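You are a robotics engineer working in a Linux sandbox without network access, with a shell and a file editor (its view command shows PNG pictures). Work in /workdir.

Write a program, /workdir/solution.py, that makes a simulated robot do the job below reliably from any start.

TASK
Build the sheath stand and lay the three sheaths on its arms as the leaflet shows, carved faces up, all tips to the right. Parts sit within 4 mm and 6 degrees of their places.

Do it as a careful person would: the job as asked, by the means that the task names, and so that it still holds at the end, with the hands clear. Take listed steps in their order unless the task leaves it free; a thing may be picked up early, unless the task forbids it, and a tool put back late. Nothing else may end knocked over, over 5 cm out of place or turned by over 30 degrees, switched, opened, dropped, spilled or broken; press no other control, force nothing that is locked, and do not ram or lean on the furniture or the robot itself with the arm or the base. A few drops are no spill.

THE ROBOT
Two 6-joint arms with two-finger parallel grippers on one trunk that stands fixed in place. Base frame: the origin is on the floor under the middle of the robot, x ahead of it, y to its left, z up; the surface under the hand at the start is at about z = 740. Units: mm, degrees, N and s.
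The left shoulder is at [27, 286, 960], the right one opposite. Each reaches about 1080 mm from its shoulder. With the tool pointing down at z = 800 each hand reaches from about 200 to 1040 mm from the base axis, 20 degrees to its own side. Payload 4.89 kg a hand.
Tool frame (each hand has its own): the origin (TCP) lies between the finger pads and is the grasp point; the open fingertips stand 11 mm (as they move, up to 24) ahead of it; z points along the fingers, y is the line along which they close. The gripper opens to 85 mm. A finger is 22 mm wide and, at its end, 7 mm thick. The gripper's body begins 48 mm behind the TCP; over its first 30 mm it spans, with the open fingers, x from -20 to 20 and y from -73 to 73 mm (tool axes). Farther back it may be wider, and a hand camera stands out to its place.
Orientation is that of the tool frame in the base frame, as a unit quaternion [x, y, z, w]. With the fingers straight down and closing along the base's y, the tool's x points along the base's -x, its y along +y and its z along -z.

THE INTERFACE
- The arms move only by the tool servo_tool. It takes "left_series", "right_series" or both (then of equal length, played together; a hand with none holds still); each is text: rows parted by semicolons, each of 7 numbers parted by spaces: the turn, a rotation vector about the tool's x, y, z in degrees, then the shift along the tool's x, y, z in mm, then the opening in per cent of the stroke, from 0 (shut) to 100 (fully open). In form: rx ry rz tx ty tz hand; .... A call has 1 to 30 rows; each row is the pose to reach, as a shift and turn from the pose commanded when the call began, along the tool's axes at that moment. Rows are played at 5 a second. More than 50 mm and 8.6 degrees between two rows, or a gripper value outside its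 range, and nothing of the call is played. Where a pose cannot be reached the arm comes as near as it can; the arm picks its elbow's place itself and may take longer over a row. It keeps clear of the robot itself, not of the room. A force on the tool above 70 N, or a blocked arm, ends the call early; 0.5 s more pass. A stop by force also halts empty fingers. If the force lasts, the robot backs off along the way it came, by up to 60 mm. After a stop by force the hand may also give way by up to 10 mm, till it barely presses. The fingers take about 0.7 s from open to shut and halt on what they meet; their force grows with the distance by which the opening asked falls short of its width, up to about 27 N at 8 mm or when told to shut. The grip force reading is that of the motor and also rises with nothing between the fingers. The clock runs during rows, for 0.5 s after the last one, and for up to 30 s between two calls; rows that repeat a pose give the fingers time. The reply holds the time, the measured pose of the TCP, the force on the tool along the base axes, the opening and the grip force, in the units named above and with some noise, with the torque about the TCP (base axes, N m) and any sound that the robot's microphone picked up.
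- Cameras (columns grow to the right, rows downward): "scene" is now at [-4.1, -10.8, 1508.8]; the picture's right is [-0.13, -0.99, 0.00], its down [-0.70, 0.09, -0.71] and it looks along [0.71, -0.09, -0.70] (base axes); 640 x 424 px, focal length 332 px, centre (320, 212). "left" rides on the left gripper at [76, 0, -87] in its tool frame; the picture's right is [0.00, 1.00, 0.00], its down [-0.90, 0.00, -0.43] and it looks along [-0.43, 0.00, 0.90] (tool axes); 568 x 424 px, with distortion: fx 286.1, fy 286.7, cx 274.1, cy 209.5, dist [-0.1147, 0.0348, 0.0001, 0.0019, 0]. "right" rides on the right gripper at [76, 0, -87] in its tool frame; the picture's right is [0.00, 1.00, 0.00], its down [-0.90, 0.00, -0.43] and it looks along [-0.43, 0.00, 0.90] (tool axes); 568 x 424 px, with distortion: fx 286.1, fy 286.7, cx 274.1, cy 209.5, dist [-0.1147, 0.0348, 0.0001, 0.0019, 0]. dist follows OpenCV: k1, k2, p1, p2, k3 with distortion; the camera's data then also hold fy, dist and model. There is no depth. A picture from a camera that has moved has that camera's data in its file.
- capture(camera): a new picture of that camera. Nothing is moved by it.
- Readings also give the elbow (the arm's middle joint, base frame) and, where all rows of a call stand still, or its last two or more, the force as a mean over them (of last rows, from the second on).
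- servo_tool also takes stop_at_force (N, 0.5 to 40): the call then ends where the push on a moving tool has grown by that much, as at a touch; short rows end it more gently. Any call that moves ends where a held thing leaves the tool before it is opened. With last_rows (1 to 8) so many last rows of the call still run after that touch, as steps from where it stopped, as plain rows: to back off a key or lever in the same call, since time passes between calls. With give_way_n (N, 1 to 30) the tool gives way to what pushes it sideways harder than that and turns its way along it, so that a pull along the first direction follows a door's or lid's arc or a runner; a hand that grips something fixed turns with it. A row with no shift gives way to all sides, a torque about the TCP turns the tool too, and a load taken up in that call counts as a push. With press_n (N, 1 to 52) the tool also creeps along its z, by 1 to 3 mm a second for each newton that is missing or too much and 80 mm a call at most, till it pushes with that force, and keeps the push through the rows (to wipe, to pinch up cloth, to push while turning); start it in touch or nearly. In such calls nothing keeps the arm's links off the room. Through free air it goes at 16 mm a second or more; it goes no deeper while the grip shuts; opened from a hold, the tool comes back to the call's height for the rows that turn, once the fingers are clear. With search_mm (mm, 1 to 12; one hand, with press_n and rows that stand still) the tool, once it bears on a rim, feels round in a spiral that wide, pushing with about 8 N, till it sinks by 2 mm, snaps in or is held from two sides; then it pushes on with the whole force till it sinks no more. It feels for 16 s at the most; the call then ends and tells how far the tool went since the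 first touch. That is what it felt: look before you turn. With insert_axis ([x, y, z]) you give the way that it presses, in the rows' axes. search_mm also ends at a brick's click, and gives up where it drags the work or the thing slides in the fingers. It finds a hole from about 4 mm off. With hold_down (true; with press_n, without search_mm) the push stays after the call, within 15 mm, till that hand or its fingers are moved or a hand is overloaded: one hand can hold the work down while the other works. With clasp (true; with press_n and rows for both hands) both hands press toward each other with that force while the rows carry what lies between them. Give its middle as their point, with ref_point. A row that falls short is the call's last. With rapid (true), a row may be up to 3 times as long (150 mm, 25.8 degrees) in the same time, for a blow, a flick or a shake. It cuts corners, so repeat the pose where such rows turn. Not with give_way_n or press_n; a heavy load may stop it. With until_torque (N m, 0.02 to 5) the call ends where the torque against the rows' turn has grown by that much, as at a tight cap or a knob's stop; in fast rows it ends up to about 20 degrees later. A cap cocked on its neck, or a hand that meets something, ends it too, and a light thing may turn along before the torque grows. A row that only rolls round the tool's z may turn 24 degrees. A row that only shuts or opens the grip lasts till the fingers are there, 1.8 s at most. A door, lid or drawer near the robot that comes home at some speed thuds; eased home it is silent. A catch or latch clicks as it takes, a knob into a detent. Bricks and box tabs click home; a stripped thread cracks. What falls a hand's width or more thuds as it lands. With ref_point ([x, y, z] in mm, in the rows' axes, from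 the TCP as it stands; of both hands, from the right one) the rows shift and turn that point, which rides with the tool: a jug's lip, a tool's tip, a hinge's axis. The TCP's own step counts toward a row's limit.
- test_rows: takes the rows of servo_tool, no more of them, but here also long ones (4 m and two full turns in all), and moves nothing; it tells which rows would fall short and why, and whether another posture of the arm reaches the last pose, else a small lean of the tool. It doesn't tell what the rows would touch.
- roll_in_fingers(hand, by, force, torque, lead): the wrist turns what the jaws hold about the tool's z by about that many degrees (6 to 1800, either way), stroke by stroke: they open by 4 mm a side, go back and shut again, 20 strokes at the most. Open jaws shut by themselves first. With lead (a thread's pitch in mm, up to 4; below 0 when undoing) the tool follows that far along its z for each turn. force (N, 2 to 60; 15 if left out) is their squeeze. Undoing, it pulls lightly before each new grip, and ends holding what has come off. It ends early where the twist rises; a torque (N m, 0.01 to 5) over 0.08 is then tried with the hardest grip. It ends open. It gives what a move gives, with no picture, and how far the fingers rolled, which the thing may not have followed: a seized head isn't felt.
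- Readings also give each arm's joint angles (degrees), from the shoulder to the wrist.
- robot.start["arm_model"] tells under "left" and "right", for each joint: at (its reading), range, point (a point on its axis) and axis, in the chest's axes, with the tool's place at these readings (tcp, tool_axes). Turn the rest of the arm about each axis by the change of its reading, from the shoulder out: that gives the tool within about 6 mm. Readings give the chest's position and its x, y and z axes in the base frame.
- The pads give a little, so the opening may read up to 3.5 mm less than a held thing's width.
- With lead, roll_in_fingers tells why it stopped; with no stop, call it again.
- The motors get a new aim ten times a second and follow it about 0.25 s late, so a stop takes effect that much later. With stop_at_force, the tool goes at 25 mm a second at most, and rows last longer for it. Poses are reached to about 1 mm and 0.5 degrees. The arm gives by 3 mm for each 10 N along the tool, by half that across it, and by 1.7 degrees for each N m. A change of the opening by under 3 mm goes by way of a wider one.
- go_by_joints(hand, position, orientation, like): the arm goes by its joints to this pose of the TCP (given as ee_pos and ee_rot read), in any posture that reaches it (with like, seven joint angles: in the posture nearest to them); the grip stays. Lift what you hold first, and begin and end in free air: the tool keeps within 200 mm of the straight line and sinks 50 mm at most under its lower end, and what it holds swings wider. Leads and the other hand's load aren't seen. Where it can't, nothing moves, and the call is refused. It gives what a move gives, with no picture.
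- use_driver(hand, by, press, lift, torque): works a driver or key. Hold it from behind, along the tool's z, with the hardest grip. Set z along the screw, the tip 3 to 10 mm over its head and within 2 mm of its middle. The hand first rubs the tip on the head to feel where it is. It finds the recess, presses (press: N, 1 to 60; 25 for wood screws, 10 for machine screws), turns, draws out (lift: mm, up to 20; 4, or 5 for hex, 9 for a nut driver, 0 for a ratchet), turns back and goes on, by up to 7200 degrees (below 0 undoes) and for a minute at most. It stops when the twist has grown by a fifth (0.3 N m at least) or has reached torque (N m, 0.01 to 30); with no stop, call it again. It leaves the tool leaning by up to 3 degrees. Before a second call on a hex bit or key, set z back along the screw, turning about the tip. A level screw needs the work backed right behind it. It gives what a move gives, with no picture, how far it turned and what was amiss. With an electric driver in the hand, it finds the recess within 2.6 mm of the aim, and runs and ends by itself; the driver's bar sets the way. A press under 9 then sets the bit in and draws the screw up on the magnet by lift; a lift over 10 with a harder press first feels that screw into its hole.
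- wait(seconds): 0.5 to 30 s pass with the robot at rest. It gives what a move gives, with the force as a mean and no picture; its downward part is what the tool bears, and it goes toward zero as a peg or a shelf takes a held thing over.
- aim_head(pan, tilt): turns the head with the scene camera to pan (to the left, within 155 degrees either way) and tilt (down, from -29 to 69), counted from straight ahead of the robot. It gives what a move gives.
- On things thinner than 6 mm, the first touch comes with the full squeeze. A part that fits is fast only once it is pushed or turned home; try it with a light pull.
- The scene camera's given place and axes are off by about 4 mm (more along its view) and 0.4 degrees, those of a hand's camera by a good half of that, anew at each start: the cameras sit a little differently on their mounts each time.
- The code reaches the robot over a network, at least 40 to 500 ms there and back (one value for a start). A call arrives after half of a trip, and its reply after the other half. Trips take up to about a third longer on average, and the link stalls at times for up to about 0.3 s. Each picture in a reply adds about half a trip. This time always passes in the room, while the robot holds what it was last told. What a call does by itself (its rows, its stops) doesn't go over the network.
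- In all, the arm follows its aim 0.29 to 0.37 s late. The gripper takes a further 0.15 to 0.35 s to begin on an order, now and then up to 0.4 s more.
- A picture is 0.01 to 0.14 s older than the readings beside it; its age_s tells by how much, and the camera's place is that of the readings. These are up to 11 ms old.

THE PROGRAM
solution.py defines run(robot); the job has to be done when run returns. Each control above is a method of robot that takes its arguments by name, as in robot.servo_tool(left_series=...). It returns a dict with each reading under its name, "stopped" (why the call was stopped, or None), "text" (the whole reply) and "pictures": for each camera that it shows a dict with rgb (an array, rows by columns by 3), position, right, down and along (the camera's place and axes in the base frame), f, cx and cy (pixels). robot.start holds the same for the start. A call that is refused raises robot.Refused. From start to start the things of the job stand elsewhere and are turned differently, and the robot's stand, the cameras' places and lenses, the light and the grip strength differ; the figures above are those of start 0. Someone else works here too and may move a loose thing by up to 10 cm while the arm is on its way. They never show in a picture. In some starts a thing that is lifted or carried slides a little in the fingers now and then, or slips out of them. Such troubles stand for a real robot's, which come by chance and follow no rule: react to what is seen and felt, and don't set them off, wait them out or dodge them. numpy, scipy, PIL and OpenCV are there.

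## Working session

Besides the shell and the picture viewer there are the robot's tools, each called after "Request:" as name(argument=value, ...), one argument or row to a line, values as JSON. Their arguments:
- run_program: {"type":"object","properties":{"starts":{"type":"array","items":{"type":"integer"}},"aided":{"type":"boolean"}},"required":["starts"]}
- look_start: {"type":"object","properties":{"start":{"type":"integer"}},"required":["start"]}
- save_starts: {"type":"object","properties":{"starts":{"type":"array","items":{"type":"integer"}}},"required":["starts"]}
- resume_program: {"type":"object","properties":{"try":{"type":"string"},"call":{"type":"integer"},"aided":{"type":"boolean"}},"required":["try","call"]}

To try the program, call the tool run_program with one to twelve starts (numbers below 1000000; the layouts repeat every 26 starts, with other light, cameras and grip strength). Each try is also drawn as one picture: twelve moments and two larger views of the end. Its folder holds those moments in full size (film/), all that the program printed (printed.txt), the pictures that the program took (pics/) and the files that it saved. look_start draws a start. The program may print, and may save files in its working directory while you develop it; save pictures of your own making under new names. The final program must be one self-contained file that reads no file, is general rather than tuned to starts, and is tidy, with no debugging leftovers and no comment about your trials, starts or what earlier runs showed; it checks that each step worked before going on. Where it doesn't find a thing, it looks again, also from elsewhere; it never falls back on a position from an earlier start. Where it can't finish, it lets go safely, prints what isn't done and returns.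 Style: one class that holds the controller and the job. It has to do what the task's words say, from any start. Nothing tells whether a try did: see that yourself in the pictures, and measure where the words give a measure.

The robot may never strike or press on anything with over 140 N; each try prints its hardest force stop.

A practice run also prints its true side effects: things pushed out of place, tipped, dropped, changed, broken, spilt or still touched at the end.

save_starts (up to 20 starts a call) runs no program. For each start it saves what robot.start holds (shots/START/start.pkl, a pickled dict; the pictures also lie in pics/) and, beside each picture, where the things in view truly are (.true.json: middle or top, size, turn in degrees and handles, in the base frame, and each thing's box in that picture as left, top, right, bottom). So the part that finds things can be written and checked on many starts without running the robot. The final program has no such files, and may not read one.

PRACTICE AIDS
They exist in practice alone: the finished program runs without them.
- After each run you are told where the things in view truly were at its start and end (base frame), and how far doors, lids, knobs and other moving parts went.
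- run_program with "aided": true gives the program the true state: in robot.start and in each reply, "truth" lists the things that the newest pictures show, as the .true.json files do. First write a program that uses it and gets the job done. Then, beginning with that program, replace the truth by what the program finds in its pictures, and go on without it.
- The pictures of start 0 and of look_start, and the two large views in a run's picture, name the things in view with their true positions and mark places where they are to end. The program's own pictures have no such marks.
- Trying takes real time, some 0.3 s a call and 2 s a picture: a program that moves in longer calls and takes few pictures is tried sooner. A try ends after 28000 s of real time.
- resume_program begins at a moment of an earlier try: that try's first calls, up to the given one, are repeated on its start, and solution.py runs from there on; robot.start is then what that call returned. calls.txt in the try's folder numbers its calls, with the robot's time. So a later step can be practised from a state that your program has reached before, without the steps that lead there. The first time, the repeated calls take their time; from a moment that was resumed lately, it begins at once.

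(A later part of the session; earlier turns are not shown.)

```bash
cd /workdir && sed -n 1,480p src/40_class.py
```

```text
# ---------------------------------------------------------------- the job

def joint(out, depth, force, tips, slack, beyond=.5, lean=np.eye(4), way=None, release=PLAY + 1):
    """How a kind of part goes to its seat, in the base's frame.

    out, depth: the way out of the joint, and how deep it is. force: the push that means it has caught.
    tips: the part's points that have to meet the joint. slack: how far it may shift and turn once it is in.
    beyond: how far it is pushed past its seat. lean: its pose in the hand at that time, from the seat.
    way: the shifts by which it leaves the joint. release: how much the fingers open to let it go.
    """
    way = np.array([out * (depth + 3), out * (depth + 15)] if way is None else way)
    return Record(out=out, depth=depth, force=force, tips=np.array(tips, float), firm=firmness(*slack),
                  free=np.where(out, 1, .5 if depth else 1), beyond=beyond, lean=lean, way=way, release=release)


ENDS = [(-POST_X, 0, 0), (POST_X, 0, 0)]
JOINTS = {"upright": joint(EZ, 20, 8, [(0, 0, -113)], ((2, 2, .15), (.3, .3, 1.5))),
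          "rail": joint(EZ, 26, 5, ENDS, (2, 1)),
          "arm": joint(-EY, 20.5, 2, [(0, 42.7, -5.6)], (2, 3), 2.0),
          "finial": joint(EZ, 11.5, 4, [(0, 0, -14.5)], (2, 3)),
          "sheath": joint(EZ, 0, 1.5, ENDS, ((4, 4, .3), (1.5, .2, 3)), 2.0, pose((0, 5.8, 5.5), (-18, 0, .6)),
                          [(0, -24 * k, 3 + 6.5 * k) for k in range(4)], 31)}
POSTS = [pose((x, POST_Y, 107)) for x in (-POST_X, POST_X)]

# The leaflet's steps: the kind of part and its seat in the base's frame.
STEPS = [Record(number=k, name=name, seat=seat, joint=JOINTS[name.split()[-1]]) for k, (name, seat) in enumerate(chain(
    [("upright", post) for post in POSTS],
    [("rail", pose((0, POST_Y + 14.1, 195.7)))],
    [("arm", post @ pose((0, -49.3, z + 5.6))) for z in HOLES_Z for post in POSTS],
    [("finial", post @ pose((0, DOWEL_Y, 116.7))) for post in POSTS],
    [(name + " sheath", pose((0, -26, 121.2 + z))) for name, z in zip(("dark", "red", "pale"), HOLES_Z)]))]

SURVEY = [((640, 330, 1200), 0, -2), ((720, 260, 1150), 0, 14), ((800, 450, 1080), -75, 12)]
NOTHING = np.zeros((0, 3, 5))


class StandBuilder:
    """Builds the sheath stand and lays the sheaths on it. A step that goes wrong raises RuntimeError."""

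    def __init__(self, robot):
        self.robot = robot
        self.parts = [Record(number=k, name=name, model=KIT[name], T=None, last=None, hand=None, seat=None, step=None)
                      for k, name in enumerate(["base"] + [step.name for step in STEPS])]
        self.base = self.parts[0]
        self.mounts = {hand: np.eye(4) for hand in HANDS}
        self.mount_weights = block_diag(*[firmness(3, .4)] * 2)
        self.table_hue = dict.fromkeys(HANDS)
        self.room = self.reserved = NOTHING
        self.table = self.zone = self.site = self.lens = None
        self.ready = self.reviewed = False
        self.setbacks, self.dice = 0, np.random.default_rng(0)
        self.read(robot.start)
        self.opening = dict.fromkeys(HANDS, STROKE)

    # ------------------------------------------------------------ moving

    def read(self, reply):
        self.reply = reply
        self.tool = {hand: pose(reply[hand + "_ee_pos"], Rotation.from_quat(reply[hand + "_ee_rot"]).as_matrix())
                     for hand in HANDS}
        self.width = {hand: reply[hand + "_grip_width"] for hand in HANDS}
        for part in self.parts:
            if part.hand:
                part.T = self.tool[part.hand] @ part.held

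    def load_of(self, hand):
        return next((part for part in self.parts if part.hand == hand), None)

    def arm(self, hand):
        return limbs(hand, self.tool[hand][None], self.width[hand])[0]

    def things(self, *left_out):
        """Boxes round the room's things and all parts whose place is known."""
        return np.concatenate([self.room] + [placed(part.T, part.model.boxes) for part in self.parts
                                             if part.T is not None and part not in left_out])

    def shaken(self, costs, scale):
        """The costs with a random part that grows with each setback, so that a failed choice is not made for ever."""
        return costs + self.dice.random(len(costs)) * scale * self.setbacks

    def servo(self, hand, poses, **options):
        """One call: the tool goes through the poses. Returns why it was stopped, or None."""
        rows = [[*turn_of(step), *step[:3, 3], self.opening[hand] / STROKE * 100]
                for step in inverse(self.tool[hand]) @ np.array(poses)]
        series = ";".join(" ".join(f"{value:.3f}" for value in row) for row in rows)
        self.read(self.robot.servo_tool(**{hand + "_series": series}, **options))
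        stopped = self.reply["stopped"]
        for part in self.parts:
            if part.hand and self.width[part.hand] < part.width - 3:
                self.read(self.robot.wait(seconds=.7))
                part.width = self.width[part.hand]
                if part.width < 4:
                    self.lose(part)
                    raise RuntimeError(f"the {part.name} slipped out of the fingers")
        return stopped

    def follow(self, hand, poses):
        """Takes the tool through free air, in as many calls as it needs."""
        poses = list(poses)
        while poses:
            poses = straight(self.tool[hand], poses[0], 48, 8.3) + poses[1:]
            stopped = self.servo(hand, poses[:30])
            far, turn = apart(self.tool[hand], poses[:30][-1])
            if stopped or far > 15 or turn > 5:
                raise RuntimeError(f"the {hand} arm did not get there: {stopped or 'it fell short'}")
            poses = poses[30:]

    def glide(self, hand, goal, mm=25.0):
        self.follow(hand, straight(self.tool[hand], goal, mm, 5) + [goal])

    def lift(self, hand, shifts, mm):
        """Takes the tool through some shifts from where it is."""
        stops = [shifted(self.tool[hand], shift) for shift in (0, *shifts)]
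        self.follow(hand, [T for A, B in zip(stops, stops[1:]) for T in straight(A, B, mm)] + stops[-1:])

    def settle(self, hand, goal, points, tolerance, axis):
        """Glides to the goal and corrects till some points of the tool's frame are right, seen along an axis."""
        for _ in range(4):
            self.glide(hand, goal, 10)
            if np.linalg.norm(np.cross(carry(self.tool[hand] - goal, points), axis), axis=1).max() < tolerance:
                break

    def push(self, hand, shift, force, mm=1.5):
        """Moves the tool slowly in a straight line till it meets a force. Returns whether it did."""
        goal = shifted(self.tool[hand], shift)
        poses = straight(self.tool[hand], goal, max(mm, np.linalg.norm(shift) / 28))
        return bool(self.servo(hand, poses + [goal], stop_at_force=force))

    def set_opening(self, hand, width):
        self.opening[hand] = min(width, STROKE)
        self.servo(hand, [self.tool[hand]])

    def route_to(self, hand, goal, margin=15):
        part, start, width = self.load_of(hand), self.tool[hand], max(self.width[hand], self.opening[hand])
        fixed = np.concatenate([self.things(part), self.arm(OTHER[hand])])
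        if room_at(hand, goal[None], self.opening[hand] or self.width[hand], fixed)[0] < -2:
            return None
        if part is None:
            return route(hand, start, goal, width, fixed, margin)
        front = self.zone[0][0] + 10
        return route(hand, start, goal, width, fixed, margin, placed(part.held, part.model.boxes), front,
                     (front + self.site[0, 3]) / 2 - 15)

    def travel(self, hand, goal, beyond=()):
        """Goes to the goal round all that is known; the other arm makes room for it and for the poses beyond."""
        other, poses = OTHER[hand], np.array([goal, *beyond])
        crowded = room_at(hand, poses, self.width[hand], self.arm(other), 40).min() < 20
        way = None if crowded and not self.load_of(other) else self.route_to(hand, goal)
        if way is None and not self.load_of(other):
            self.park(other)
            way = self.route_to(hand, goal)
        way = way or self.route_to(hand, goal, 5) or self.route_to(hand, goal, 1)
        if way is None:
            raise RuntimeError(f"no free way for the {hand} arm")
        self.follow(hand, way + [goal])

    def park(self, hand):
        """Takes an arm out of the way; if the other one bars it, that goes first."""
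        for margin, mover in product((15, 5, 1), (hand, OTHER[hand], hand)):
            if apart(self.tool[hand], PARKED[hand])[0] > 20:
                self.follow(mover, self.route_to(mover, PARKED[mover], margin) or [])
        if apart(self.tool[hand], PARKED[hand])[0] > 20:
            raise RuntimeError(f"no free way to park the {hand} arm")

    # ------------------------------------------------------------ looking

    def view(self, hand):
        picture = self.robot.capture(camera=hand)["pictures"][hand]
        view = make_view(picture, hand, self.mounts[hand], self.table_hue[hand], dict(self.tool),
                         np.concatenate([self.arm(h) for h in HANDS]))
        if self.table_hue[hand] is None:
            self.table_hue[hand] = view.table
        self.lens = view
        return view

    def guess(self, part):
        """What is known of a part's pose, as the start of a fit."""
        if part.hand:
            firm = firmness_about(part.held[1, :3], .15, 6, 1.5 if part.name == "finial" else 6, .25)
        else:
            firm = part.step.joint.firm if part.step else resting(part.T)
        return Record(model=part.model, T=part.held if part.hand else part.T, firm=firm, hand=part.hand,
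                      screens=self.things(part))

    def lying_parts(self):
        return [part for part in self.parts if part.hand is None and part.seat is None]

    def missing(self):
        return [part for part in self.parts if part.T is None]

    def lose(self, part):
        part.last = part.last if part.T is None else part.T[:3, 3]
        part.T = part.hand = part.seat = part.step = None

    def search(self, views, rests=None):
        """Looks in the views for the parts whose place is not known, the large ones first."""
        for name in sorted({part.name for part in self.missing()}, key=lambda name: -KIT[name].half.prod()):
            parts, model = [part for part in self.missing() if part.name == name], KIT[name]
            riders = [part for part in self.parts if part.step and name == "base"]
            core = np.concatenate([model.core] + [placed(part.seat, part.model.core) for part in riders])
            found = find_lying(Record(**{**vars(model), "core": core}), views, self.things(*riders), len(parts),
                               model.rests[:rests], self.table)
            for part, guess in zip(parts, found):
                if guess.score > (SURE if rests is None else SURE / 2):
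                    self.put(part, righted(guess, views))

    def observe(self, views):
        """Follows the lying parts in the views; one that is not where it was is looked for."""
        parts = [part for part in self.lying_parts() if part.T is not None]
        guesses = [self.guess(part) for part in parts]
        fit(guesses, views, SEEK)
        for part, guess in zip(parts, guesses):
            if guess.sight > .5 and guess.score > SURE:
                self.put(part, guess.T)
            elif guess.sight > .6 and guess.score < SURE * .8:
                self.lose(part)
        self.search(views)

    def put(self, part, T):
        """Notes where a part is; what is mounted goes with the base."""
        if part is self.base:
            for other in self.parts:
                if other.seat is not None:
                    other.T = T @ other.seat
        part.T = T

    def overview(self):
        """Pictures of the whole table from both hands."""
        views = []
        for place, turn, pitch in SURVEY:
            for hand in HANDS:
                self.opening[hand] = STROKE
                self.follow(hand, self.route_to(hand, MIRROR[hand] @ camera_at(place, turn, pitch) @ MIRROR[hand]) or [])
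            views += [self.view(hand) for hand in HANDS]
        return views

    def calibrate(self, guesses, views, reaches):
        """Fits the guesses, and learns from them how the cameras sit on the hands."""
        corrections, weights = fit(guesses, views, reaches, self.mount_weights)
        self.mount_weights = inverse(inverse(weights) + inverse(block_diag(*[firmness(.15, .025)] * 2)))
        for hand in HANDS:
            self.mounts[hand] = self.mounts[hand] @ corrections[hand]
        for view in views:
            view.T = view.T @ corrections[view.hand]

    def survey(self):
        """The first look: finds the leaflet and all parts, and learns how the cameras sit."""
        views = self.overview()
        for hand in HANDS:
            self.travel(hand, MIRROR[hand] @ camera_at((760, 120, 1050), 60, -5) @ MIRROR[hand])
            views.append(self.view(hand))
        leaflet = find_leaflet(views)
        if leaflet is None:
            raise RuntimeError("the leaflet was not found")
        self.room = np.array([box((-8, 8), (-218, 218), (0, 305), leaflet @ pose(turn=EY * 27))])
        self.table = (520, 1260), leaflet[1, 3] + np.array([-720, 700])
        self.search(views, 2)
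        found = [part for part in self.parts if part.T is not None]
        guesses = [self.guess(part) for part in found]
        self.calibrate(guesses, views, (8, 8, 6, 6, 4, 4, 3, 3, 2, 2))
        for part, guess in zip(found, guesses):
            part.T = guess.T if guess.score > SURE and part.name == "upright" else None
        self.search(views, 1)
        self.search(views)
        self.furnish(leaflet)

    def furnish(self, leaflet):
        """Notes the wall, the next bench and the part of the table to work on, going by the leaflet in its middle."""
        x, y = leaflet[:2, 3]
        self.zone = (x - 465, y - 520), (x, y + 520)
        self.room = np.concatenate([self.room[:1], [box((-500, 1500), (y - 900, y - 775), (0, 2000)),
                                                    box((500, 1500), (y + 725, 1500), (0, 1050))]])

    def glance(self, place, rises, turns=range(0, 360, 15)):
        """A picture of a place on the table from some side, as a list; it is empty if no free hand gets there."""
        stand = NOTHING if self.base.T is None else box((-125, 125), (-70, 70), (0, 240), self.base.T)[None]
        for hand in sorted(HANDS, key=lambda hand: -(place + heading(np.mean(turns)) * 200) @ MIRROR[hand][1, :3]):
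            if not self.load_of(hand):
                self.opening[hand] = STROKE
                self.park(OTHER[hand])
                if self.take_vantage(hand, place, [], stand, rises, (260, 320), turns):
                    return [self.view(hand)]
        return []

    def find_astray(self, part, views, place):
        """Guesses for a part round a place that does not lie flat on the table: on the base, or propped on things."""
        screens, base, model = self.things(part), self.base, part.model
        alike = self.things(part, *(other for other in self.parts if other.model.stuff != model.stuff))
        guesses = [guess for lump in unexplained(views, model.stuff, place, screens, alike)
                   for guess in find_fallen(model, views, screens, lump)]
        if base.T is not None and model.stuff != base.model.stuff:
            on_top = find_lying(model, views, self.things(part, base), 3, model.rests,
                                base.T[:2, 3, None] + (-170, 170), TABLE + 2 * base.model.half[2])
            guesses += [guess for guess in on_top
                        if (np.abs(carry(inverse(base.T), guess.T[:3, 3])) < base.model.half)[:2].all()]
        return guesses

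    def look_for(self, part):
        """Looks from four sides at where a part was last: it may have fallen on or against something."""
        place = np.array([*part.last[:2], TABLE + 20])
        views = [view for turn, rises in ((110, (45, 55)), (180, (40, 50)), (180, (78, 88)), (250, (45, 55)))
                 for view in self.glance(place, rises, range(turn - 30, turn + 31, 15))]
        self.observe(views)
        if len(views) < 2 or part is self.base:
            return
        needed = SURE
        if part.T is not None:
            flat = self.guess(part)
            fit([flat], views, (3, 2, 2))
            needed = flat.score + .06
        for guess in self.find_astray(part, views, place) if needed < .76 else ():
            if guess.score > needed:
                part.T, needed = righted(guess, views), guess.score

    def look_around(self):
        """Looks for the missing parts: first where they were last, then all over the table."""
        for part in self.missing():
            if part.T is None and part.last is not None:
                self.look_for(part)
        views = []
        for x, y in product((860, 680, 1030), (0, 220, -220, 440, -440, 620, -620)):
            if self.missing():
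                views += self.glance(np.array([x, y, TABLE]), (55, 70))
                self.observe(views[-3:])
        if self.missing():
            raise RuntimeError(f"the {self.missing()[0].name} was not found")

    def vantages(self, hand, target, parts, busy, rises, distances, turns):
        """Tool poses from which the camera tells best how the parts lie round a target, the best first."""
        sights = [-heading(turn) * np.cos(rise) - EZ * np.sin(rise)
                  for turn in turns for rise in np.radians(rises)]
        places = np.array([facing(sight, -EZ, target - sight * far) for sight in sights for far in distances])
        tools = places[:, None] @ np.array([pose(turn=EZ * roll) for roll in range(0, 360, 30)]) @ inverse(CAMERA)
        q = joints(hand, tools)
        costs = np.where(leeway(q) > 6, effort(q, joints(hand, self.tool[hand])) / 30, np.inf)
        fixed, reached = np.concatenate([self.things(), busy, self.arm(OTHER[hand])]), np.isfinite(costs)
        costs[reached] += np.where(room_at(hand, tools[reached], self.opening[hand], fixed, 25) > 24, 0, np.inf)
        tools, costs = tools[np.arange(len(tools)), costs.argmin(1)], self.shaken(costs.min(1), .1)
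        order = np.argsort(costs)[:min(np.isfinite(costs).sum(), 120)]
        for part in parts:
            guess, point = self.guess(part), carry(inverse(part.T), target)
            screens = np.concatenate([guess.screens, self.arm(OTHER[hand])])
            known = guess.firm + weights_from(self.lens, self.tool[OTHER[hand]] @ CAMERA, part.model, part.T, screens) / 4
            for k in order:
                own = np.concatenate([screens, hands_at(tools[k], self.opening[hand])])
                costs[k] += doubt(known + weights_from(self.lens, tools[k] @ CAMERA, part.model, part.T, own), point)
        return tools[order[np.argsort(costs[order])]]

    def take_vantage(self, hand, target, parts, busy, rises=(22, 36, 50, 65), distances=(170, 220, 280),
                     turns=range(0, 360, 15)):
        """Takes the hand to where it sees the parts round a target well. Returns whether it found such a place."""
        for tool in self.vantages(hand, target, parts, busy, rises, distances, turns)[:8]:
            way = self.route_to(hand, tool)
            if way is not None:
                self.follow(hand, way + [tool])
                return True
        return False

    # ------------------------------------------------------------ taking things up

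    def placings(self, hand, grips, goals, way, fixed, enough=40, least=1.5):
        """Cost of setting a part down with each grip, and the goal that is best for it; the first are preferred."""
        tools = (goals[:, None] @ grips.tools).reshape(-1, 4, 4)
        costs = (grips.costs + .1 * np.arange(len(goals))[:, None]).ravel()
        costs = self.shaken(costs, .5) + effort(joints(hand, tools), joints(hand, PARKED[hand])) / 6
        costs = strain(hand, tools, np.tile(grips.widths, len(goals)), way, fixed, costs, enough, least)
        costs = costs.reshape(len(goals), -1)
        return costs.min(0), costs.argmin(0)

    def meeting(self, part, giver, grip, width, takes, fixed, start):
        """The best way to hand a part over: cost, the part's pose, and the taker's grip and width; or None."""
        taker, costs = OTHER[giver], crowding(takes, grip, width)
        best = np.argsort(costs)[:min(np.isfinite(costs).sum(), 8)]
        if not len(best):
            return None
        poses = np.array([shifted(TURNS, (self.zone[0][0] + x, self.site[1, 3] + y, z))
                          for x in (70, 130) for y in (-130, 0, 130) for z in (880, 950, 1030)]).reshape(-1, 4, 4)
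        q = joints(giver, poses @ grip)
        reached = np.minimum(leeway(q), leeway(joints(giver, backed(poses @ grip, STANDOFF)))) > 8
        poses, first = poses[reached], effort(q[reached], start) / 4 + (poses[reached, 2, 3] - TABLE) / 150
        options = []
        for k in best:
            tools = poses @ takes.tools[k]
            q = joints(taker, tools)
            total = first + costs[k] + effort(q, takes.ends[k]) / 4
            total[np.minimum(leeway(q), leeway(joints(taker, backed(tools, STANDOFF)))) < 8] = np.inf
            options += [(total[n], n, k) for n in np.argsort(total)[:25] if np.isfinite(total[n])]
        if not options:
            return None
        costs, places, chosen = (list(column) for column in zip(*sorted(options)))
        poses, takes = poses[places], subset(takes, chosen)
        giving, taking = (np.stack([limbs(hand, backed(poses @ tools, back), widths + PLAY) for back in (0, STANDOFF)], 1)
                          for hand, tools, widths in ((giver, grip, width), (taker, takes.tools, takes.widths)))
        for k, T in enumerate(poses):
            both = np.concatenate([*giving[k], *taking[k], placed(T, part.model.boxes)])
            if (lowest(both) > TABLE + 45 and gaps(giving[k, :, -11:], np.concatenate(taking[k]), 40).min() > 30
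                    and gaps(both[None], fixed, 26)[0] > 25):
                return Record(cost=costs[k], T=T, grip=takes.tools[k], width=takes.widths[k])
        return None

    def takings(self, hand, part, goals, way, fixed):
        """The grips with which a hand could set the part down, with its joint angles as it does so."""
        grips = grips_of(part.name)
        costs, best = self.placings(hand, grips, goals, way, fixed, 200)
        takes = subset(Record(tools=grips.tools, widths=grips.widths, costs=costs), np.isfinite(costs))
        takes.ends = joints(hand, goals[best[np.isfinite(costs)]] @ takes.tools)
        return takes

    def relays(self, hand, part, takes):
        """The grips in which a hand could hold a part for the other hand to get one of its best takes."""
        grips = grips_of(part.name)
        costs = [crowding(grips, takes.tools[k], takes.widths[k]) for k in np.argsort(takes.costs)[:6]]
        return Record(tools=grips.tools, widths=grips.widths, ends=np.tile(joints(hand, PARKED[hand]), (len(grips.costs), 1)),
                      costs=self.shaken(np.min([grips.costs + np.inf, *costs], axis=0), .5))

    def pickings(self, hand, part, fixed, way=LIFT, enough=400):
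        """The grips with which a hand could take a part from the table."""
        grips = grips_from_above(part.name, part.T)
        tools = part.T @ grips.tools
        grips.costs = strain(hand, tools, grips.widths, way, fixed,
                             grips.costs + effort(joints(hand, tools), joints(hand, PARKED[hand])) / 6, enough)
        return subset(grips, np.isfinite(grips.costs))

    def bother(self, part, fixed):
        """How hard it is to take a part from the table; infinite if it cannot be done."""
        return min(self.pickings(hand, part, fixed, enough=10).costs.min(initial=np.inf) for hand in HANDS)

    def choose_grip(self, parts, goals, way):
        """Which part to take up, and how: best so that it can go to a goal directly or through the other hand."""
        picks = [(part, hand, self.pickings(hand, part, self.things(part), way_out(part, self.things(part))))
                 for part in parts for hand in HANDS]
        picks = [(part, hand, grips) for part, hand, grips in picks if len(grips.costs)]
        if not picks:
            self.free_up(parts[0])
            raise RuntimeError(f"the {parts[0].name} could not be taken up where it lay")
        options = []
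        for n, (part, hand, grips) in enumerate(picks):
            costs = self.placings(hand, grips, goals, way, self.things(part))[0]
            options += [(costs.min(), n, costs.argmin())] if np.isfinite(costs.min()) else []
        if not options or min(options)[0] > 12:
            for n, (part, hand, grips) in enumerate(picks):
                fixed = self.things(part)
                takes = self.takings(OTHER[hand], part, goals, way, fixed)
                plans = ((k, self.meeting(part, hand, grips.tools[k], grips.widths[k], takes, fixed,
                                          joints(hand, part.T @ grips.tools[k])))
                         for k in np.argsort(grips.costs)[:60])
                options += islice(((grips.costs[k] + plan.cost, n, k) for k, plan in plans if plan), 6)
        _, n, k = min(options or [(grips.costs.min(), n, grips.costs.argmin()) for n, (*_, grips) in enumerate(picks)])
        part, hand, grips = picks[n]
        return part, hand, grips.tools[k], grips.widths[k]

    def close_on(self, hand, part, place, grip, width):
        """Moves the open fingers in along themselves and shuts them on the part."""
        tool, opening = place @ grip, self.opening[hand]
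        self.settle(hand, backed(tool, 28), np.zeros((1, 3)), 1.0, tool[:3, 2])
        if self.push(hand, (tool - self.tool[hand])[:3, 3], 8, 5):
            self.glide(hand, backed(tool, STANDOFF))
            raise RuntimeError(f"the fingers met something on their way to the {part.name}")
        off = inverse(self.tool[hand]) @ tool
        self.set_opening(hand, 0)
        if abs(self.width[hand] - width) > (1.4 if width < 15 else 3):
            self.set_opening(hand, opening)
            self.glide(hand, backed(tool, STANDOFF))
            if part in self.lying_parts():
                self.lose(part)
            raise RuntimeError(f"the fingers did not close on the {part.name}")
        part.hand, part.width = hand, self.width[hand]
        part.held = pose(off[:3, 3] * (1, 0, 1), turn_of(off) * (0, 1, 0)) @ inverse(grip)
        part.T = self.tool[hand] @ part.held

    def take(self, part, hand, grip, width):
        """Grips a lying part after a look from right above it. Returns False if that shows it has moved."""
        before = part.T
        self.opening[hand] = width + PLAY
        self.travel(hand, backed(before @ grip, STANDOFF), [before @ grip])
        view = self.view(hand)
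        self.put(part, best_lying(self.guess(part), view))
        self.observe([view])
```

```bash
cd /workdir && sed -n 480,1013p src/40_class.py
```

```text
        self.observe([view])
        if self.missing():
            raise RuntimeError(f"the {self.missing()[0].name} is not where it was")
        if max(apart(before, part.T)) > 12 or room_at(hand, (part.T @ grip)[None], width + PLAY, self.things(part))[0] < 0:
            return False
        self.close_on(hand, part, part.T, grip, width)
        return True

    def pick(self, parts, goals, way):
        """Takes one of the parts up from the table, and returns it."""
        for _ in range(4):
            part, hand, grip, width = self.choose_grip(parts, goals, way)
            if self.take(part, hand, grip, width):
                self.lift(hand, way_out(part, self.things(part)), 15)
                return part
        raise RuntimeError(f"the {parts[0].name} keeps moving")

    def check_hold(self, part, views):
        """Finds how a held part really lies in the fingers. Returns whether it was seen."""
        rings = [[pose((6 * x, 0, 6 * z), EY * 8 * turn) @ part.held for x, z, turn in product(steps, repeat=3)]
                 for steps in (range(-1, 2), range(-3, 4))]
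        best = refit(self.guess(part), views, *rings)
        if best.score < SURE * .8:
            return False
        part.held = righted(best, views)
        part.T = self.tool[part.hand] @ part.held
        return True

    def hand_over(self, part, goals, way):
        """Passes a part to the other hand, for that to set it down or else to pass it back. Returns whether it can."""
        giver, taker, fixed = part.hand, OTHER[part.hand], self.things(part)

        def meet(takes):
            return self.meeting(part, giver, inverse(part.held), part.width, takes, fixed, joints(giver, self.tool[giver]))

        plan = (meet(self.takings(taker, part, goals, way, fixed))
                or meet(self.relays(taker, part, self.takings(giver, part, goals, way, fixed))))
        if plan is None:
            return False
        self.park(taker)
        self.travel(giver, plan.T @ inverse(part.held))
        self.opening[taker] = plan.width + PLAY
        self.travel(taker, backed(part.T @ plan.grip, STANDOFF))
        if not self.check_hold(part, [self.view(hand) for hand in HANDS]):
            raise RuntimeError(f"the {part.name} is not seen in the {giver} hand")
        if room_at(taker, (part.T @ plan.grip)[None], plan.width + PLAY, self.arm(giver))[0] > 7:
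            width = part.width
            self.close_on(taker, part, part.T, plan.grip, plan.width)
            self.set_opening(giver, width + PLAY + 2)
            self.glide(giver, backed(self.tool[giver], STANDOFF))
        return True

    def goal_for(self, part, goals, way):
        """Index of the goal that suits the present grip best, or None."""
        grip = Record(tools=inverse(part.held)[None], widths=np.array([part.width]), costs=np.zeros(1))
        costs, best = self.placings(part.hand, grip, goals, way, self.things(part), least=-.5)
        return best[0] if np.isfinite(costs[0]) else None

    def fetch(self, parts, goals, way):
        """Gets one of the parts into a hand. Returns it and the index of a goal that it can go to, or None for that."""
        self.empty_hands(parts)
        part = next((part for part in parts if part.hand), None) or self.pick(parts, goals, way)
        for _ in range(4):
            if self.goal_for(part, goals, way) is not None or not self.hand_over(part, goals, way):
                break
        return part, self.goal_for(part, goals, way)

    def let_go(self, hand, part, play):
        """Opens the fingers and draws the hand back."""
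        part.hand = None
        self.set_opening(hand, part.width + play)
        self.glide(hand, backed(self.tool[hand], STANDOFF), 15)

    # ------------------------------------------------------------ making room

    def free_spots(self, part, up, near):
        """Some poses, unlike each other, in which a part could lie away from the stand with an axis up."""
        (front, right), (_, left) = self.zone
        places = level_grid((front + 25, 960), (right, left), 25.0, 0).reshape(-1, 3)
        spots = np.concatenate([shifted(np.tile(lying(part.model, up, (0, 0), turn), (len(places), 1, 1)), places)
                                for turn in range(0, 360, 30)])
        boxes = placed(spots, part.model.boxes)
        room = gaps(boxes, np.concatenate([self.things(part), self.reserved]), 40)
        inside = (boxes[..., 0, 3] - np.abs(boxes[..., 0, :3] * boxes[..., 4]).sum(-1)).min(1) > front
        costs = np.add(*apart(pose(near, part.T[:3, :3]), spots)) - 10 * room + np.maximum(spots[:, 0, 3] - 850, 0) * 3
        costs, chosen = np.where(inside & (room > 15), self.shaken(costs, 60), np.inf), []
        while len(chosen) < 16 and np.isfinite(costs.min()):
            chosen.append(costs.argmin())
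            costs[np.add(*apart(spots[chosen[-1]], spots)) < 70] = np.inf
        return spots[chosen]

    def set_down(self, part, goals):
        """Brings a part to one of some places on the table."""
        index = self.fetch([part], goals, LIFT)[1]
        if index is None:
            raise RuntimeError(f"no way to lay the {part.name} down")
        hand, goal = part.hand, goals[index]
        self.travel(hand, shifted(goal, LIFT[-1]) @ inverse(part.held), [goal @ inverse(part.held)])
        self.check_hold(part, [self.view(hand)])
        self.glide(hand, shifted(goal, LIFT[0]) @ inverse(part.held), 12)
        self.push(hand, -LIFT[0] - EZ, 7)
        self.let_go(hand, part, PLAY + 1)
        part.T = goal
        self.observe([self.view(hand)])

    def put_aside(self, part, near=None):
        """Lays a part on a free place, near where it is or near a given point, without turning it over if it can."""
        rests = part.model.rests if part.hand else [max(part.model.rests, key=part.T[2, :3].dot)]
        choices = [self.free_spots(part, up, part.T[:3, 3] if near is None else near) for up in rests]
        choices = [spots for spots in choices if len(spots)]
        if not choices:
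            raise RuntimeError(f"no free place for the {part.name}")
        direct = (spots for spots in choices if part.hand and self.goal_for(part, spots, LIFT) is not None)
        self.set_down(part, next(direct, choices[0]))

    def shed(self, part):
        """Lowers a part, however it lies in the fingers, till it touches a free place on the table, and lets go."""
        hand, fixed, height = part.hand, self.things(part), EZ * 2 * part.model.half.max()
        (front, right), (_, left) = self.zone
        tools = np.array([facing(-EZ, heading(turn), place) for turn in range(0, 360, 45)
                          for place in level_grid((front + 90, 900), (right, left), 50.0, TABLE + 27).reshape(-1, 3)])
        room = np.minimum(gaps(placed(tools @ part.held, part.model.boxes), fixed, 50),
                          room_at(hand, tools, part.width + 30, fixed, 50))
        for k in np.argsort(np.add(*apart(self.tool[hand], tools)) / 30 - room)[:20]:
            way = self.route_to(hand, shifted(tools[k], height))
            if way is not None:
                self.follow(hand, way + [shifted(tools[k], height)])
                self.push(hand, -height, 4)
                self.let_go(hand, part, 30)
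                return self.lose(part)
        raise RuntimeError(f"no way to let the {part.name} go")

    def nudge(self, part):
        """Moves a part that cannot be gripped toward a freer place: the shut fingertips push it, or else press and draw it."""
        fixed = self.things(part)
        moves = np.array([heading(turn) * far for far in (0, 40, 80, 120) for turn in range(0, 360, 15)])
        poses = shifted(slides(part.T, moves, 16)[:, :7], EZ)
        beside = fixed[corners_of(fixed)[..., 2].max(1) > lowest(placed(part.T, part.model.boxes)) + 3]
        room = gaps(placed(poses, part.model.boxes).reshape(-1, 1, 3, 5), beside, 50).reshape(len(moves), 7, -1)
        ends = poses[:, -1, :2, 3]
        costs = np.linalg.norm((ends - (790, 0)) / (6, 25), axis=1) + np.maximum(ends[:, 0] - 930, 0) - room[:, -1].mean(1)
        useful = ((costs < costs[0] - 2) & (room.min((1, 2)) > min(room[0, 0].min(), 4) - 2)
                  & (ends[:, 0] > self.zone[0][0] + 100))
        moves = moves[useful][np.argsort(self.shaken(costs[useful], 3))]
        for pressing, move, hand in product((False, True), moves, HANDS):
            tools = pokes(spots_on(part) if pressing else spots_behind(part, move))
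            move, shut = move + unit(move) * 12 * (not pressing), np.zeros(len(tools))
            efforts = apart(part.T, tools)[0] / 40 + tools[:, 2, 2]
            efforts = efforts if pressing else strain(hand, tools, shut, [0 * EZ], self.things(), efforts, 300)
            efforts = strain(hand, tools, shut, np.linspace(0, move, 5)[1:], fixed, efforts)
            if np.isfinite(efforts.min()):
                tool = tools[efforts.argmin()]
                self.set_opening(hand, 0)
                self.travel(hand, backed(tool, STANDOFF), [tool, shifted(tool, move)])
                self.glide(hand, shifted(backed(tool, 25 * (not pressing)), EZ * 8 * pressing), 12)
                if pressing and self.push(hand, -EZ * 30, 3):
                    self.servo(hand, straight(self.tool[hand], shifted(self.tool[hand], move), 6), press_n=4,
                               insert_axis=list(-tool[2, :3]))
                elif not pressing and not self.push(hand, (tool - self.tool[hand])[:3, 3], 5, 4):
                    self.push(hand, move, 8, 4)
                part.T = shifted(part.T, (self.tool[hand] - tool)[:3, 3] * (1, 1, 0))
                self.glide(hand, backed(shifted(self.tool[hand], EZ * 8), STANDOFF), 12)
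                return self.lose(part)
        return None

    def shift_stand(self, move, fixed):
        """Slides the stand over the table, by the foot of an upright if it has one. Returns whether it could."""
        base, way = self.base, np.linspace(0, move, 6)
        for handle, hand in product(list(filter(None, map(self.sitter, STEPS[:2]))) or [base], HANDS):
            grips = grips_of(handle.name)
            tools = handle.T @ grips.tools
            costs = strain(hand, tools, grips.widths, way[:1], self.things(handle), (tools[:, 2, 3] - TABLE) / 20, 200)
            costs = strain(hand, shifted(tools, move), grips.widths, -way[1:], fixed, costs)
            if np.isfinite(costs.min()):
                k = costs.argmin()
                self.opening[hand] = grips.widths[k] + PLAY
                self.travel(hand, backed(tools[k], STANDOFF), [tools[k], shifted(tools[k], move)])
                self.observe([self.view(hand)])
                self.close_on(hand, handle, handle.T, grips.tools[k], grips.widths[k])
                start, place, handle.hand = self.tool[hand], base.T, None
                self.servo(hand, straight(start, shifted(start, move), max(np.linalg.norm(move) / 29, 3)), stop_at_force=30)
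                self.put(base, shifted(place, (self.tool[hand] - start)[:3, 3] * (1, 1, 0)))
                self.let_go(hand, handle, PLAY + 1)
                self.site, self.reserved = base.T, placed(pose(move), self.reserved)
                return True
        return False

    def free_up(self, part):
        """Makes room round a part that cannot be gripped: moves a neighbour or the stand, or else the part itself."""
        for other in self.lying_parts()[1:]:
            if (other is not part and apart(part.T, other.T)[0] < 250
                    and np.isfinite(self.bother(part, self.things(part, other)) + self.bother(other, self.things(other)))):
                return self.put_aside(other)
        base, stand = self.base, [self.base] + [other for other in self.parts if other.step]
        rest, boxes = self.things(part, *stand), np.concatenate([placed(one.T, one.model.boxes) for one in stand])
        moves = np.array([heading(turn) * far for far in (40, 80, 130, 190) for turn in range(0, 360, 30)])
        ways = placed(slides(base.T, moves, 16)[:, :7], base.model.core)[:, :, 0]
        if part.T[2, 3] < TABLE + 28 and np.isfinite(self.bother(part, rest)):
            for move in moves[~grazes(ways, rest) & ~grazes(ways, placed(part.T, part.model.boxes))]:
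                if (self.well_sited(shifted(base.T, move))
                        and self.bother(part, np.concatenate([rest, placed(pose(move), boxes)])) < 15
                        and self.shift_stand(move, self.things(*stand))):
                    return None
        return self.nudge(part)

    def empty_hands(self, kept=()):
        for part in self.parts:
            if part.hand and part not in kept:
                with suppress(RuntimeError):
                    self.put_aside(part)
                if part.hand:
                    self.park(OTHER[part.hand])
                    self.shed(part)

    def well_sited(self, T):
        """Whether a base at T faces the robot where both hands can work on it."""
        return (T[0, 3] < 932 and abs(T[1, 3]) < 135 and -T[1, 0] > np.cos(np.radians(28))
                and gaps(placed(T, self.base.model.core)[None], self.room)[0] > 25)

    def plan_slide(self):
        """How to slide the base to a good site, or else toward one, with few things in the way."""
        base = self.base
        turns = (np.arange(-200, 201, 10) - (turn_of(base.T)[2] + 90) % 10)
        moves = np.array(list(product(np.arange(800, 981, 15) - base.T[0, 3], np.arange(-120, 121, 20) - base.T[1, 3], turns)))
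        poses = slides(base.T, moves, 11)
        boxes, sites = placed(poses, base.model.core)[:, :, 0], poses[:, -1]
        askew = np.degrees(np.arccos(np.clip(-sites[:, 1, 0], -1, 1)))
        costs = (np.abs(sites[:, 0, 3] - 860) / 60 + np.abs(sites[:, 1, 3]) / 100 + askew / 10 + np.abs(moves[:, 2]) / 200
                 + 30 * ((askew > 15) | (sites[:, 0, 3] > 925)))
        for part in self.lying_parts()[1:]:
            costs += grazes(boxes, placed(part.T, part.model.boxes)) * (3 + part.model.half.max() / 30)
        costs[grazes(boxes, self.room) | (gaps(boxes[:, -1:], self.room, 50) < 45)] = np.inf
        picks = [(hand, self.pickings(hand, base, self.things(base))) for hand in HANDS]
        for k in np.argsort(self.shaken(costs, 3))[:np.isfinite(costs).sum()]:
            for hand, grips in picks:
                tools = poses[k] @ grips.tools[:, None]
                q = joints(hand, np.concatenate([tools, backed(tools[:, -1:], STANDOFF)], 1))
                fits = (leeway(q).min(1) > 4) & (np.abs(np.diff(q, axis=1)).max((1, 2)) < 60)
                for n in sorted(np.nonzero(fits)[0], key=lambda n: grips.costs[n] + 20 * grips.tools[n, 2, 2]):
                    if room_at(hand, tools[n], grips.widths[n] + PLAY, self.room).min() > 10:
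                        return Record(move=moves[k], poses=poses[k], hand=hand, grip=grips.tools[n], width=grips.widths[n])
        raise RuntimeError("no way to slide the base")

    def slide_base(self, plan):
        """Pinches the base between a mortise and its end, and slides it over the table."""
        base, hand = self.base, plan.hand
        self.park(OTHER[hand])
        if self.take(base, hand, plan.grip, plan.width):
            count = 3 + int(max(np.linalg.norm(plan.move[:2]) / 4, abs(plan.move[2]) / 3))
            level = facing(EZ, base.T[:3, 1], (*base.T[:2, 3], TABLE + base.model.half[2]))
            poses = slides(level, plan.move[None], count)[0]
            self.follow(hand, shifted(poses, EZ) @ inverse(base.held))
            self.let_go(hand, base, PLAY + 1)
            base.T = poses[-1]
            self.observe([self.view(hand)])

    def in_the_way(self, poses):
        """A lying part that bars the base's way, or that is easier to take up now than once the stand has grown."""
        boxes = placed(poses, self.base.model.core)[:, 0]
        for part in self.lying_parts()[1:]:
            if grazes(boxes[None], placed(part.T, part.model.boxes))[0]:
                return part
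            if self.well_sited(self.site) and apart(part.T, self.site)[0] < 330:
                last = max(k for k, step in enumerate(STEPS) if step.name == part.name)
                fixed = np.concatenate([self.room, boxes[-1:]] + [placed(self.site @ step.seat, KIT[step.name].boxes)
                                                                  for step in STEPS[:last]])
                if self.bother(part, fixed) > 6 and np.isfinite(self.bother(part, self.things(part))):
                    return part
        return None

    def prepare_site(self):
        """Takes one step toward a base that faces the robot, with room to work round it."""
        self.ready = False
        self.empty_hands()
        plan = None if self.well_sited(self.base.T) else self.plan_slide()
        poses = plan.poses if plan else self.base.T[None]
        self.site = poses[-1]
        self.reserved = np.concatenate([placed(poses, self.base.model.core)[:, 0],
                                        [box((-190, 190), (-150, 300), (-14, 200), self.site)]])
        part = self.in_the_way(poses)
        if part:
            self.put_aside(part)
        elif plan:
            self.slide_base(plan)
        else:
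            self.ready = True

    # ------------------------------------------------------------ building

    def sitter(self, step):
        """The part that has been brought to a step's seat, or None."""
        return next((part for part in self.parts if part.step is step), None)

    def hosts_of(self, step):
        """The parts that take or bear a step's part."""
        if step.name == "upright":
            return [self.base]
        return [self.sitter(post) for post in STEPS[:2] if post.seat[0, 3] * step.seat[0, 3] >= 0]

    def frame_of(self, step):
        """The base's frame, going by the parts that bear a step's part."""
        if step.name == "upright":
            return self.base.T
        hosts = self.hosts_of(step)
        frames = [host.T @ inverse(host.seat) for host in hosts]
        if len(hosts) == 1:
            return frames[0]
        left, right = (carry(frame, step.seat[:3, 3] + EX * host.seat[0, 3]) for frame, host in zip(frames, hosts))
        return facing(EZ, np.cross(EZ, right - left), (left + right) / 2) @ pose(-step.seat[:3, 3])

    def align(self, part, step):
        """Measures a held part and the parts that are to take it, with both cameras."""
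        views, hosts = [self.view(hand) for hand in HANDS], self.hosts_of(step)
        self.check_hold(part, views)
        self.follow_base(views)
        guesses = [self.guess(part)] + [refit(self.guess(host), views, around(host.T, 2.5, (EX, EY))) for host in hosts]
        self.calibrate(guesses, views, (6, 5, 4, 3, 2, 2))
        for one, guess in zip((part, *hosts), guesses):
            if guess.score < SURE * .8:
                self.observe(views)
                raise RuntimeError(f"the {one.name} is not seen where it should be")
        part.held, part.T = guesses[0].T, self.tool[part.hand] @ guesses[0].T
        for host, guess in zip(hosts, guesses[1:]):
            self.put(host, guess.T)

    def follow_base(self, views):
        """Measures the base anew if the views show that it has moved, and takes all on it to be in its seat."""
        still, free = self.guess(self.base), self.guess(self.base)
        still.firm = firmness(.08, .03)
        fit([still, free], views, SEEK)
        self.put(self.base, free.T if free.sight > .3 and free.score > max(still.score + .15, SURE) else self.base.T)

    def rock_in(self, part, step, aim):
        """Eases the rail off the uprights' tops into their slots: one lower edge first, up to the wall, then righted."""
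        hand, frame = part.hand, self.frame_of(step)

        def tool(side, y, z, tilt):
            edge = pose(aim[:3, 3] - EY * 6 * side)
            return frame @ edge @ pose((0, y * side, 13 + z), EX * tilt * side) @ inverse(edge) @ aim @ inverse(part.held)

        side = max((1, -1), key=lambda side: room_at(hand, tool(side, 2, 0, 10)[None], part.width,
                                                     self.arm(OTHER[hand]), 60)[0])
        self.glide(hand, shifted(self.tool[hand], EZ * 3), 3)
        self.settle(hand, tool(side, 2, 3, 10), carry(part.held, step.joint.tips), .7, EZ)
        self.push(hand, -EZ * 5.5, 2.5)
        self.servo(hand, [tool(side, *row) for row in (
            (1, -1.8, 10), (0, -1.8, 10), (-1, -1.8, 10), (-2, -1.8, 10), (-2, -2.4, 9), (-2, -3, 8), (-2, -3.6, 6),
            (-1.5, -4.3, 4), (-1, -5, 2), (0, -6, 0), (0, -6, 0))], stop_at_force=6)

    def insert(self, part, step, aim):
        """Pushes a held part home. Where it catches, it is drawn out and tried a little to the side."""
        hand, fitting = part.hand, step.joint
        out = self.frame_of(step)[:3, :3] @ fitting.out

        def short():
            return ((carry(part.T, fitting.tips) - carry(self.frame_of(step) @ aim, fitting.tips)) @ out).max()

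        for attempt in range(14):
            if attempt % 2 == 0 and attempt:
                self.align(part, step)
            aside = carry(facing(fitting.out, EX), heading(137.5 * attempt)) * .38 * np.sqrt(attempt)
            hover = self.frame_of(step) @ shifted(aim, fitting.way[0] + aside)
            self.settle(hand, hover @ inverse(part.held), carry(part.held, fitting.tips), .55, out)
            for again in range(3):
                self.push(hand, -out * (short() + fitting.beyond), fitting.force * (1 + bool(again)))
                if step.name == "rail" and 8 < short() < 17 and not again:
                    self.rock_in(part, step, aim)
                    self.push(hand, -out * (short() + fitting.beyond), fitting.force)
                if short() > 3:
                    break
                self.align(part, step)
                if short() < 1 + again / 2:
                    return
            self.glide(hand, shifted(self.tool[hand], out * (fitting.depth + 4 - short())), 4)
        raise RuntimeError(f"the {part.name} does not go in")

    def inspect(self, steps, views):
        """Measures how the parts of these steps sit. One that is not seen twice running counts as missing."""
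        self.follow_base(views)
        for step in filter(self.sitter, STEPS[:2] + [step for step in steps if step.name != "upright"]):
            part = self.sitter(step)
            part.T = seat = self.frame_of(step) @ part.seat
            guess = refit(self.guess(part), views, around(seat, 5, np.eye(3)))
            seen = guess.score > SURE * .8
            part.T = seat if not seen else righted(guess, views) if steps == [step] else guess.T
            part.miss = carry(inverse(seat) @ part.T, step.joint.tips / 2) - step.joint.tips / 2
            if step in steps and (seen or guess.sight > .4):
                if not seen and not part.sits:
                    self.lose(part)
                part.sits = (seen and np.linalg.norm(part.miss * step.joint.free, axis=1).max() < 3
                             and apart(seat, part.T)[1] < 30)

    def look_over(self, steps):
        """Inspects mounted parts from where both hands see them well."""
        parts = [self.sitter(step) for step in steps]
        target = np.mean([part.T[:3, 3] for part in parts], axis=0)
        for hand in HANDS:
            self.opening[hand] = STROKE
            self.park(hand)
        for hand in HANDS:
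            self.take_vantage(hand, target, parts[-2:], NOTHING, (20, 35, 50), (200, 250) if len(parts) < 3 else (290, 330))
        self.inspect(steps, [self.view(hand) for hand in HANDS])

    def regrip(self, part, step, way):
        """Takes hold again of a mounted part that does not sit right."""
        seat = self.frame_of(step) @ part.seat
        grips, place = grips_of(part.name), seat @ step.joint.lean @ inverse(seat) @ part.T
        costs = {hand: self.placings(hand, grips, place[None], way, self.things(part))[0] for hand in HANDS}
        hand = min(HANDS, key=lambda hand: costs[hand].min() + apart(self.tool[hand], place)[0] / 100)
        if np.isinf(costs[hand].min()):
            raise RuntimeError(f"no way to take the {part.name} again")
        k = costs[hand].argmin()
        self.opening[hand] = grips.widths[k] + step.joint.release
        self.travel(hand, backed(place @ grips.tools[k], STANDOFF), [place @ grips.tools[k]])
        self.close_on(hand, part, place, grips.tools[k], grips.widths[k])
        part.seat = part.step = None

    def bring(self, part, step, seat, fetched):
        """Takes a held part to its seat, while the other hand watches. Returns False if its grip no longer serves."""
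        hand, fitting, aim = part.hand, step.joint, seat @ step.joint.lean

        def tool(shift):
            return self.frame_of(step) @ shifted(aim, shift) @ inverse(part.held)

        tools = [tool(shift) for shift in (0, *fitting.way)]
        if fetched:
            self.travel(hand, tools[-1], tools)
        busy = np.concatenate(limbs(hand, np.array([backed(tools[0], STANDOFF), *tools]), part.width + PLAY))
        target = carry(self.frame_of(step) @ shifted(aim, fitting.way[0]), fitting.tips.mean(0))
        self.take_vantage(OTHER[hand], target, [part, *self.hosts_of(step)], busy)
        self.align(part, step)
        goal, way = self.frame_of(step) @ aim, fitting.way @ self.base.T[:3, :3].T
        if apart(goal, part.T)[1] > 90 or self.goal_for(part, goal[None], way) is None:
            self.lift(hand, [] if fetched else way, 5)
            return False
        for shift in fitting.way[:0:-1] if fetched and len(fitting.way) > 2 else ():
            self.glide(hand, tool(shift), 10)
        try:
            self.insert(part, step, aim)
        except RuntimeError:
            for shift in fitting.way if part.hand else ():
                self.glide(hand, tool(shift), 5)
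            raise
        return True

    def mount(self, step):
        """One of the leaflet's steps: takes a part to its seat, lets go and looks how it sits.

        A part that slips out close to its seat may have dropped into it, and is looked for there first.
        """
        fitting, part, self.reviewed = step.joint, self.sitter(step), False
        way, fetched = fitting.way @ self.base.T[:3, :3].T, part is None
        if fetched:
            seats = step.seat @ KIT[step.name].twins
            loose = [part for part in self.parts if part.name == step.name and part.step is None]
            part, index = self.fetch(loose, self.frame_of(step) @ seats @ fitting.lean, way)
            if index is None:
                self.put_aside(part, carry(self.base.T, -EY * 220))
                raise RuntimeError(f"the {part.name} had to be laid down for another grip")
            seat = seats[index]
        else:
            seat = part.seat
            self.regrip(part, step, way)
        place = self.frame_of(step) @ seat
        try:
            if not self.bring(part, step, seat, fetched):
                return
        except RuntimeError:
            if part.T is None and np.linalg.norm(part.last - place[:3, 3]) < 80:
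                part.T, part.seat, part.step, part.sits = place, seat, step, False
            raise
        self.let_go(part.hand, part, fitting.release)
        part.seat, part.step, part.sits = seat, step, True
        self.inspect([step], [self.view(hand) for hand in HANDS])

    def undone(self):
        return [step for step in STEPS if not (self.sitter(step) and self.sitter(step).sits)]

    # ------------------------------------------------------------ the whole job

    def advance(self):
        """Does the next piece of the work."""
        if self.zone is None:
            self.survey()
        elif self.missing():
            self.look_around()
        elif not self.ready or not self.sitter(STEPS[0]) and max(apart(self.base.T, self.site)) > 15:
            self.prepare_site()
        elif not self.undone():
            self.look_over(STEPS)
            self.reviewed = True
        else:
            step = self.undone()[0]
            if self.sitter(step):
                self.look_over([step])
            if step in self.undone() and not self.missing():
                self.mount(step)

    def recover(self):
        """Gets the hands clear after a setback; after several, starts afresh with empty hands and a new look."""
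        for hand in HANDS:
            if not self.load_of(hand):
                clear, fixed = backed(self.tool[hand], STANDOFF), np.concatenate([self.things(), self.arm(OTHER[hand])])
                if self.opening[hand] == 0 and room_at(hand, clear[None], 25, fixed)[0] > 2:
                    self.servo(hand, straight(self.tool[hand], clear, 15))
                self.set_opening(hand, max(self.opening[hand], 25))
                self.park(hand)
        if self.setbacks > 1 and self.zone:
            self.empty_hands()
            self.observe(self.overview())

    def run(self):
        for _ in range(120):
            left = len(self.undone())
            if self.reviewed and not left or self.setbacks > 9:
                break
            try:
                self.advance()
            except Exception as trouble:
                print("Trouble:", trouble)
                self.setbacks += 1
                with suppress(Exception):
                    self.recover()
            if len(self.undone()) < left:
                self.setbacks = 0
        for hand in HANDS:
            with suppress(Exception):
                self.empty_hands()
                self.park(hand)
        print("Not done: " + ", ".join(step.name for step in self.undone()) if self.undone() else "The stand is built.")


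def run(robot):
    StandBuilder(robot).run()
```

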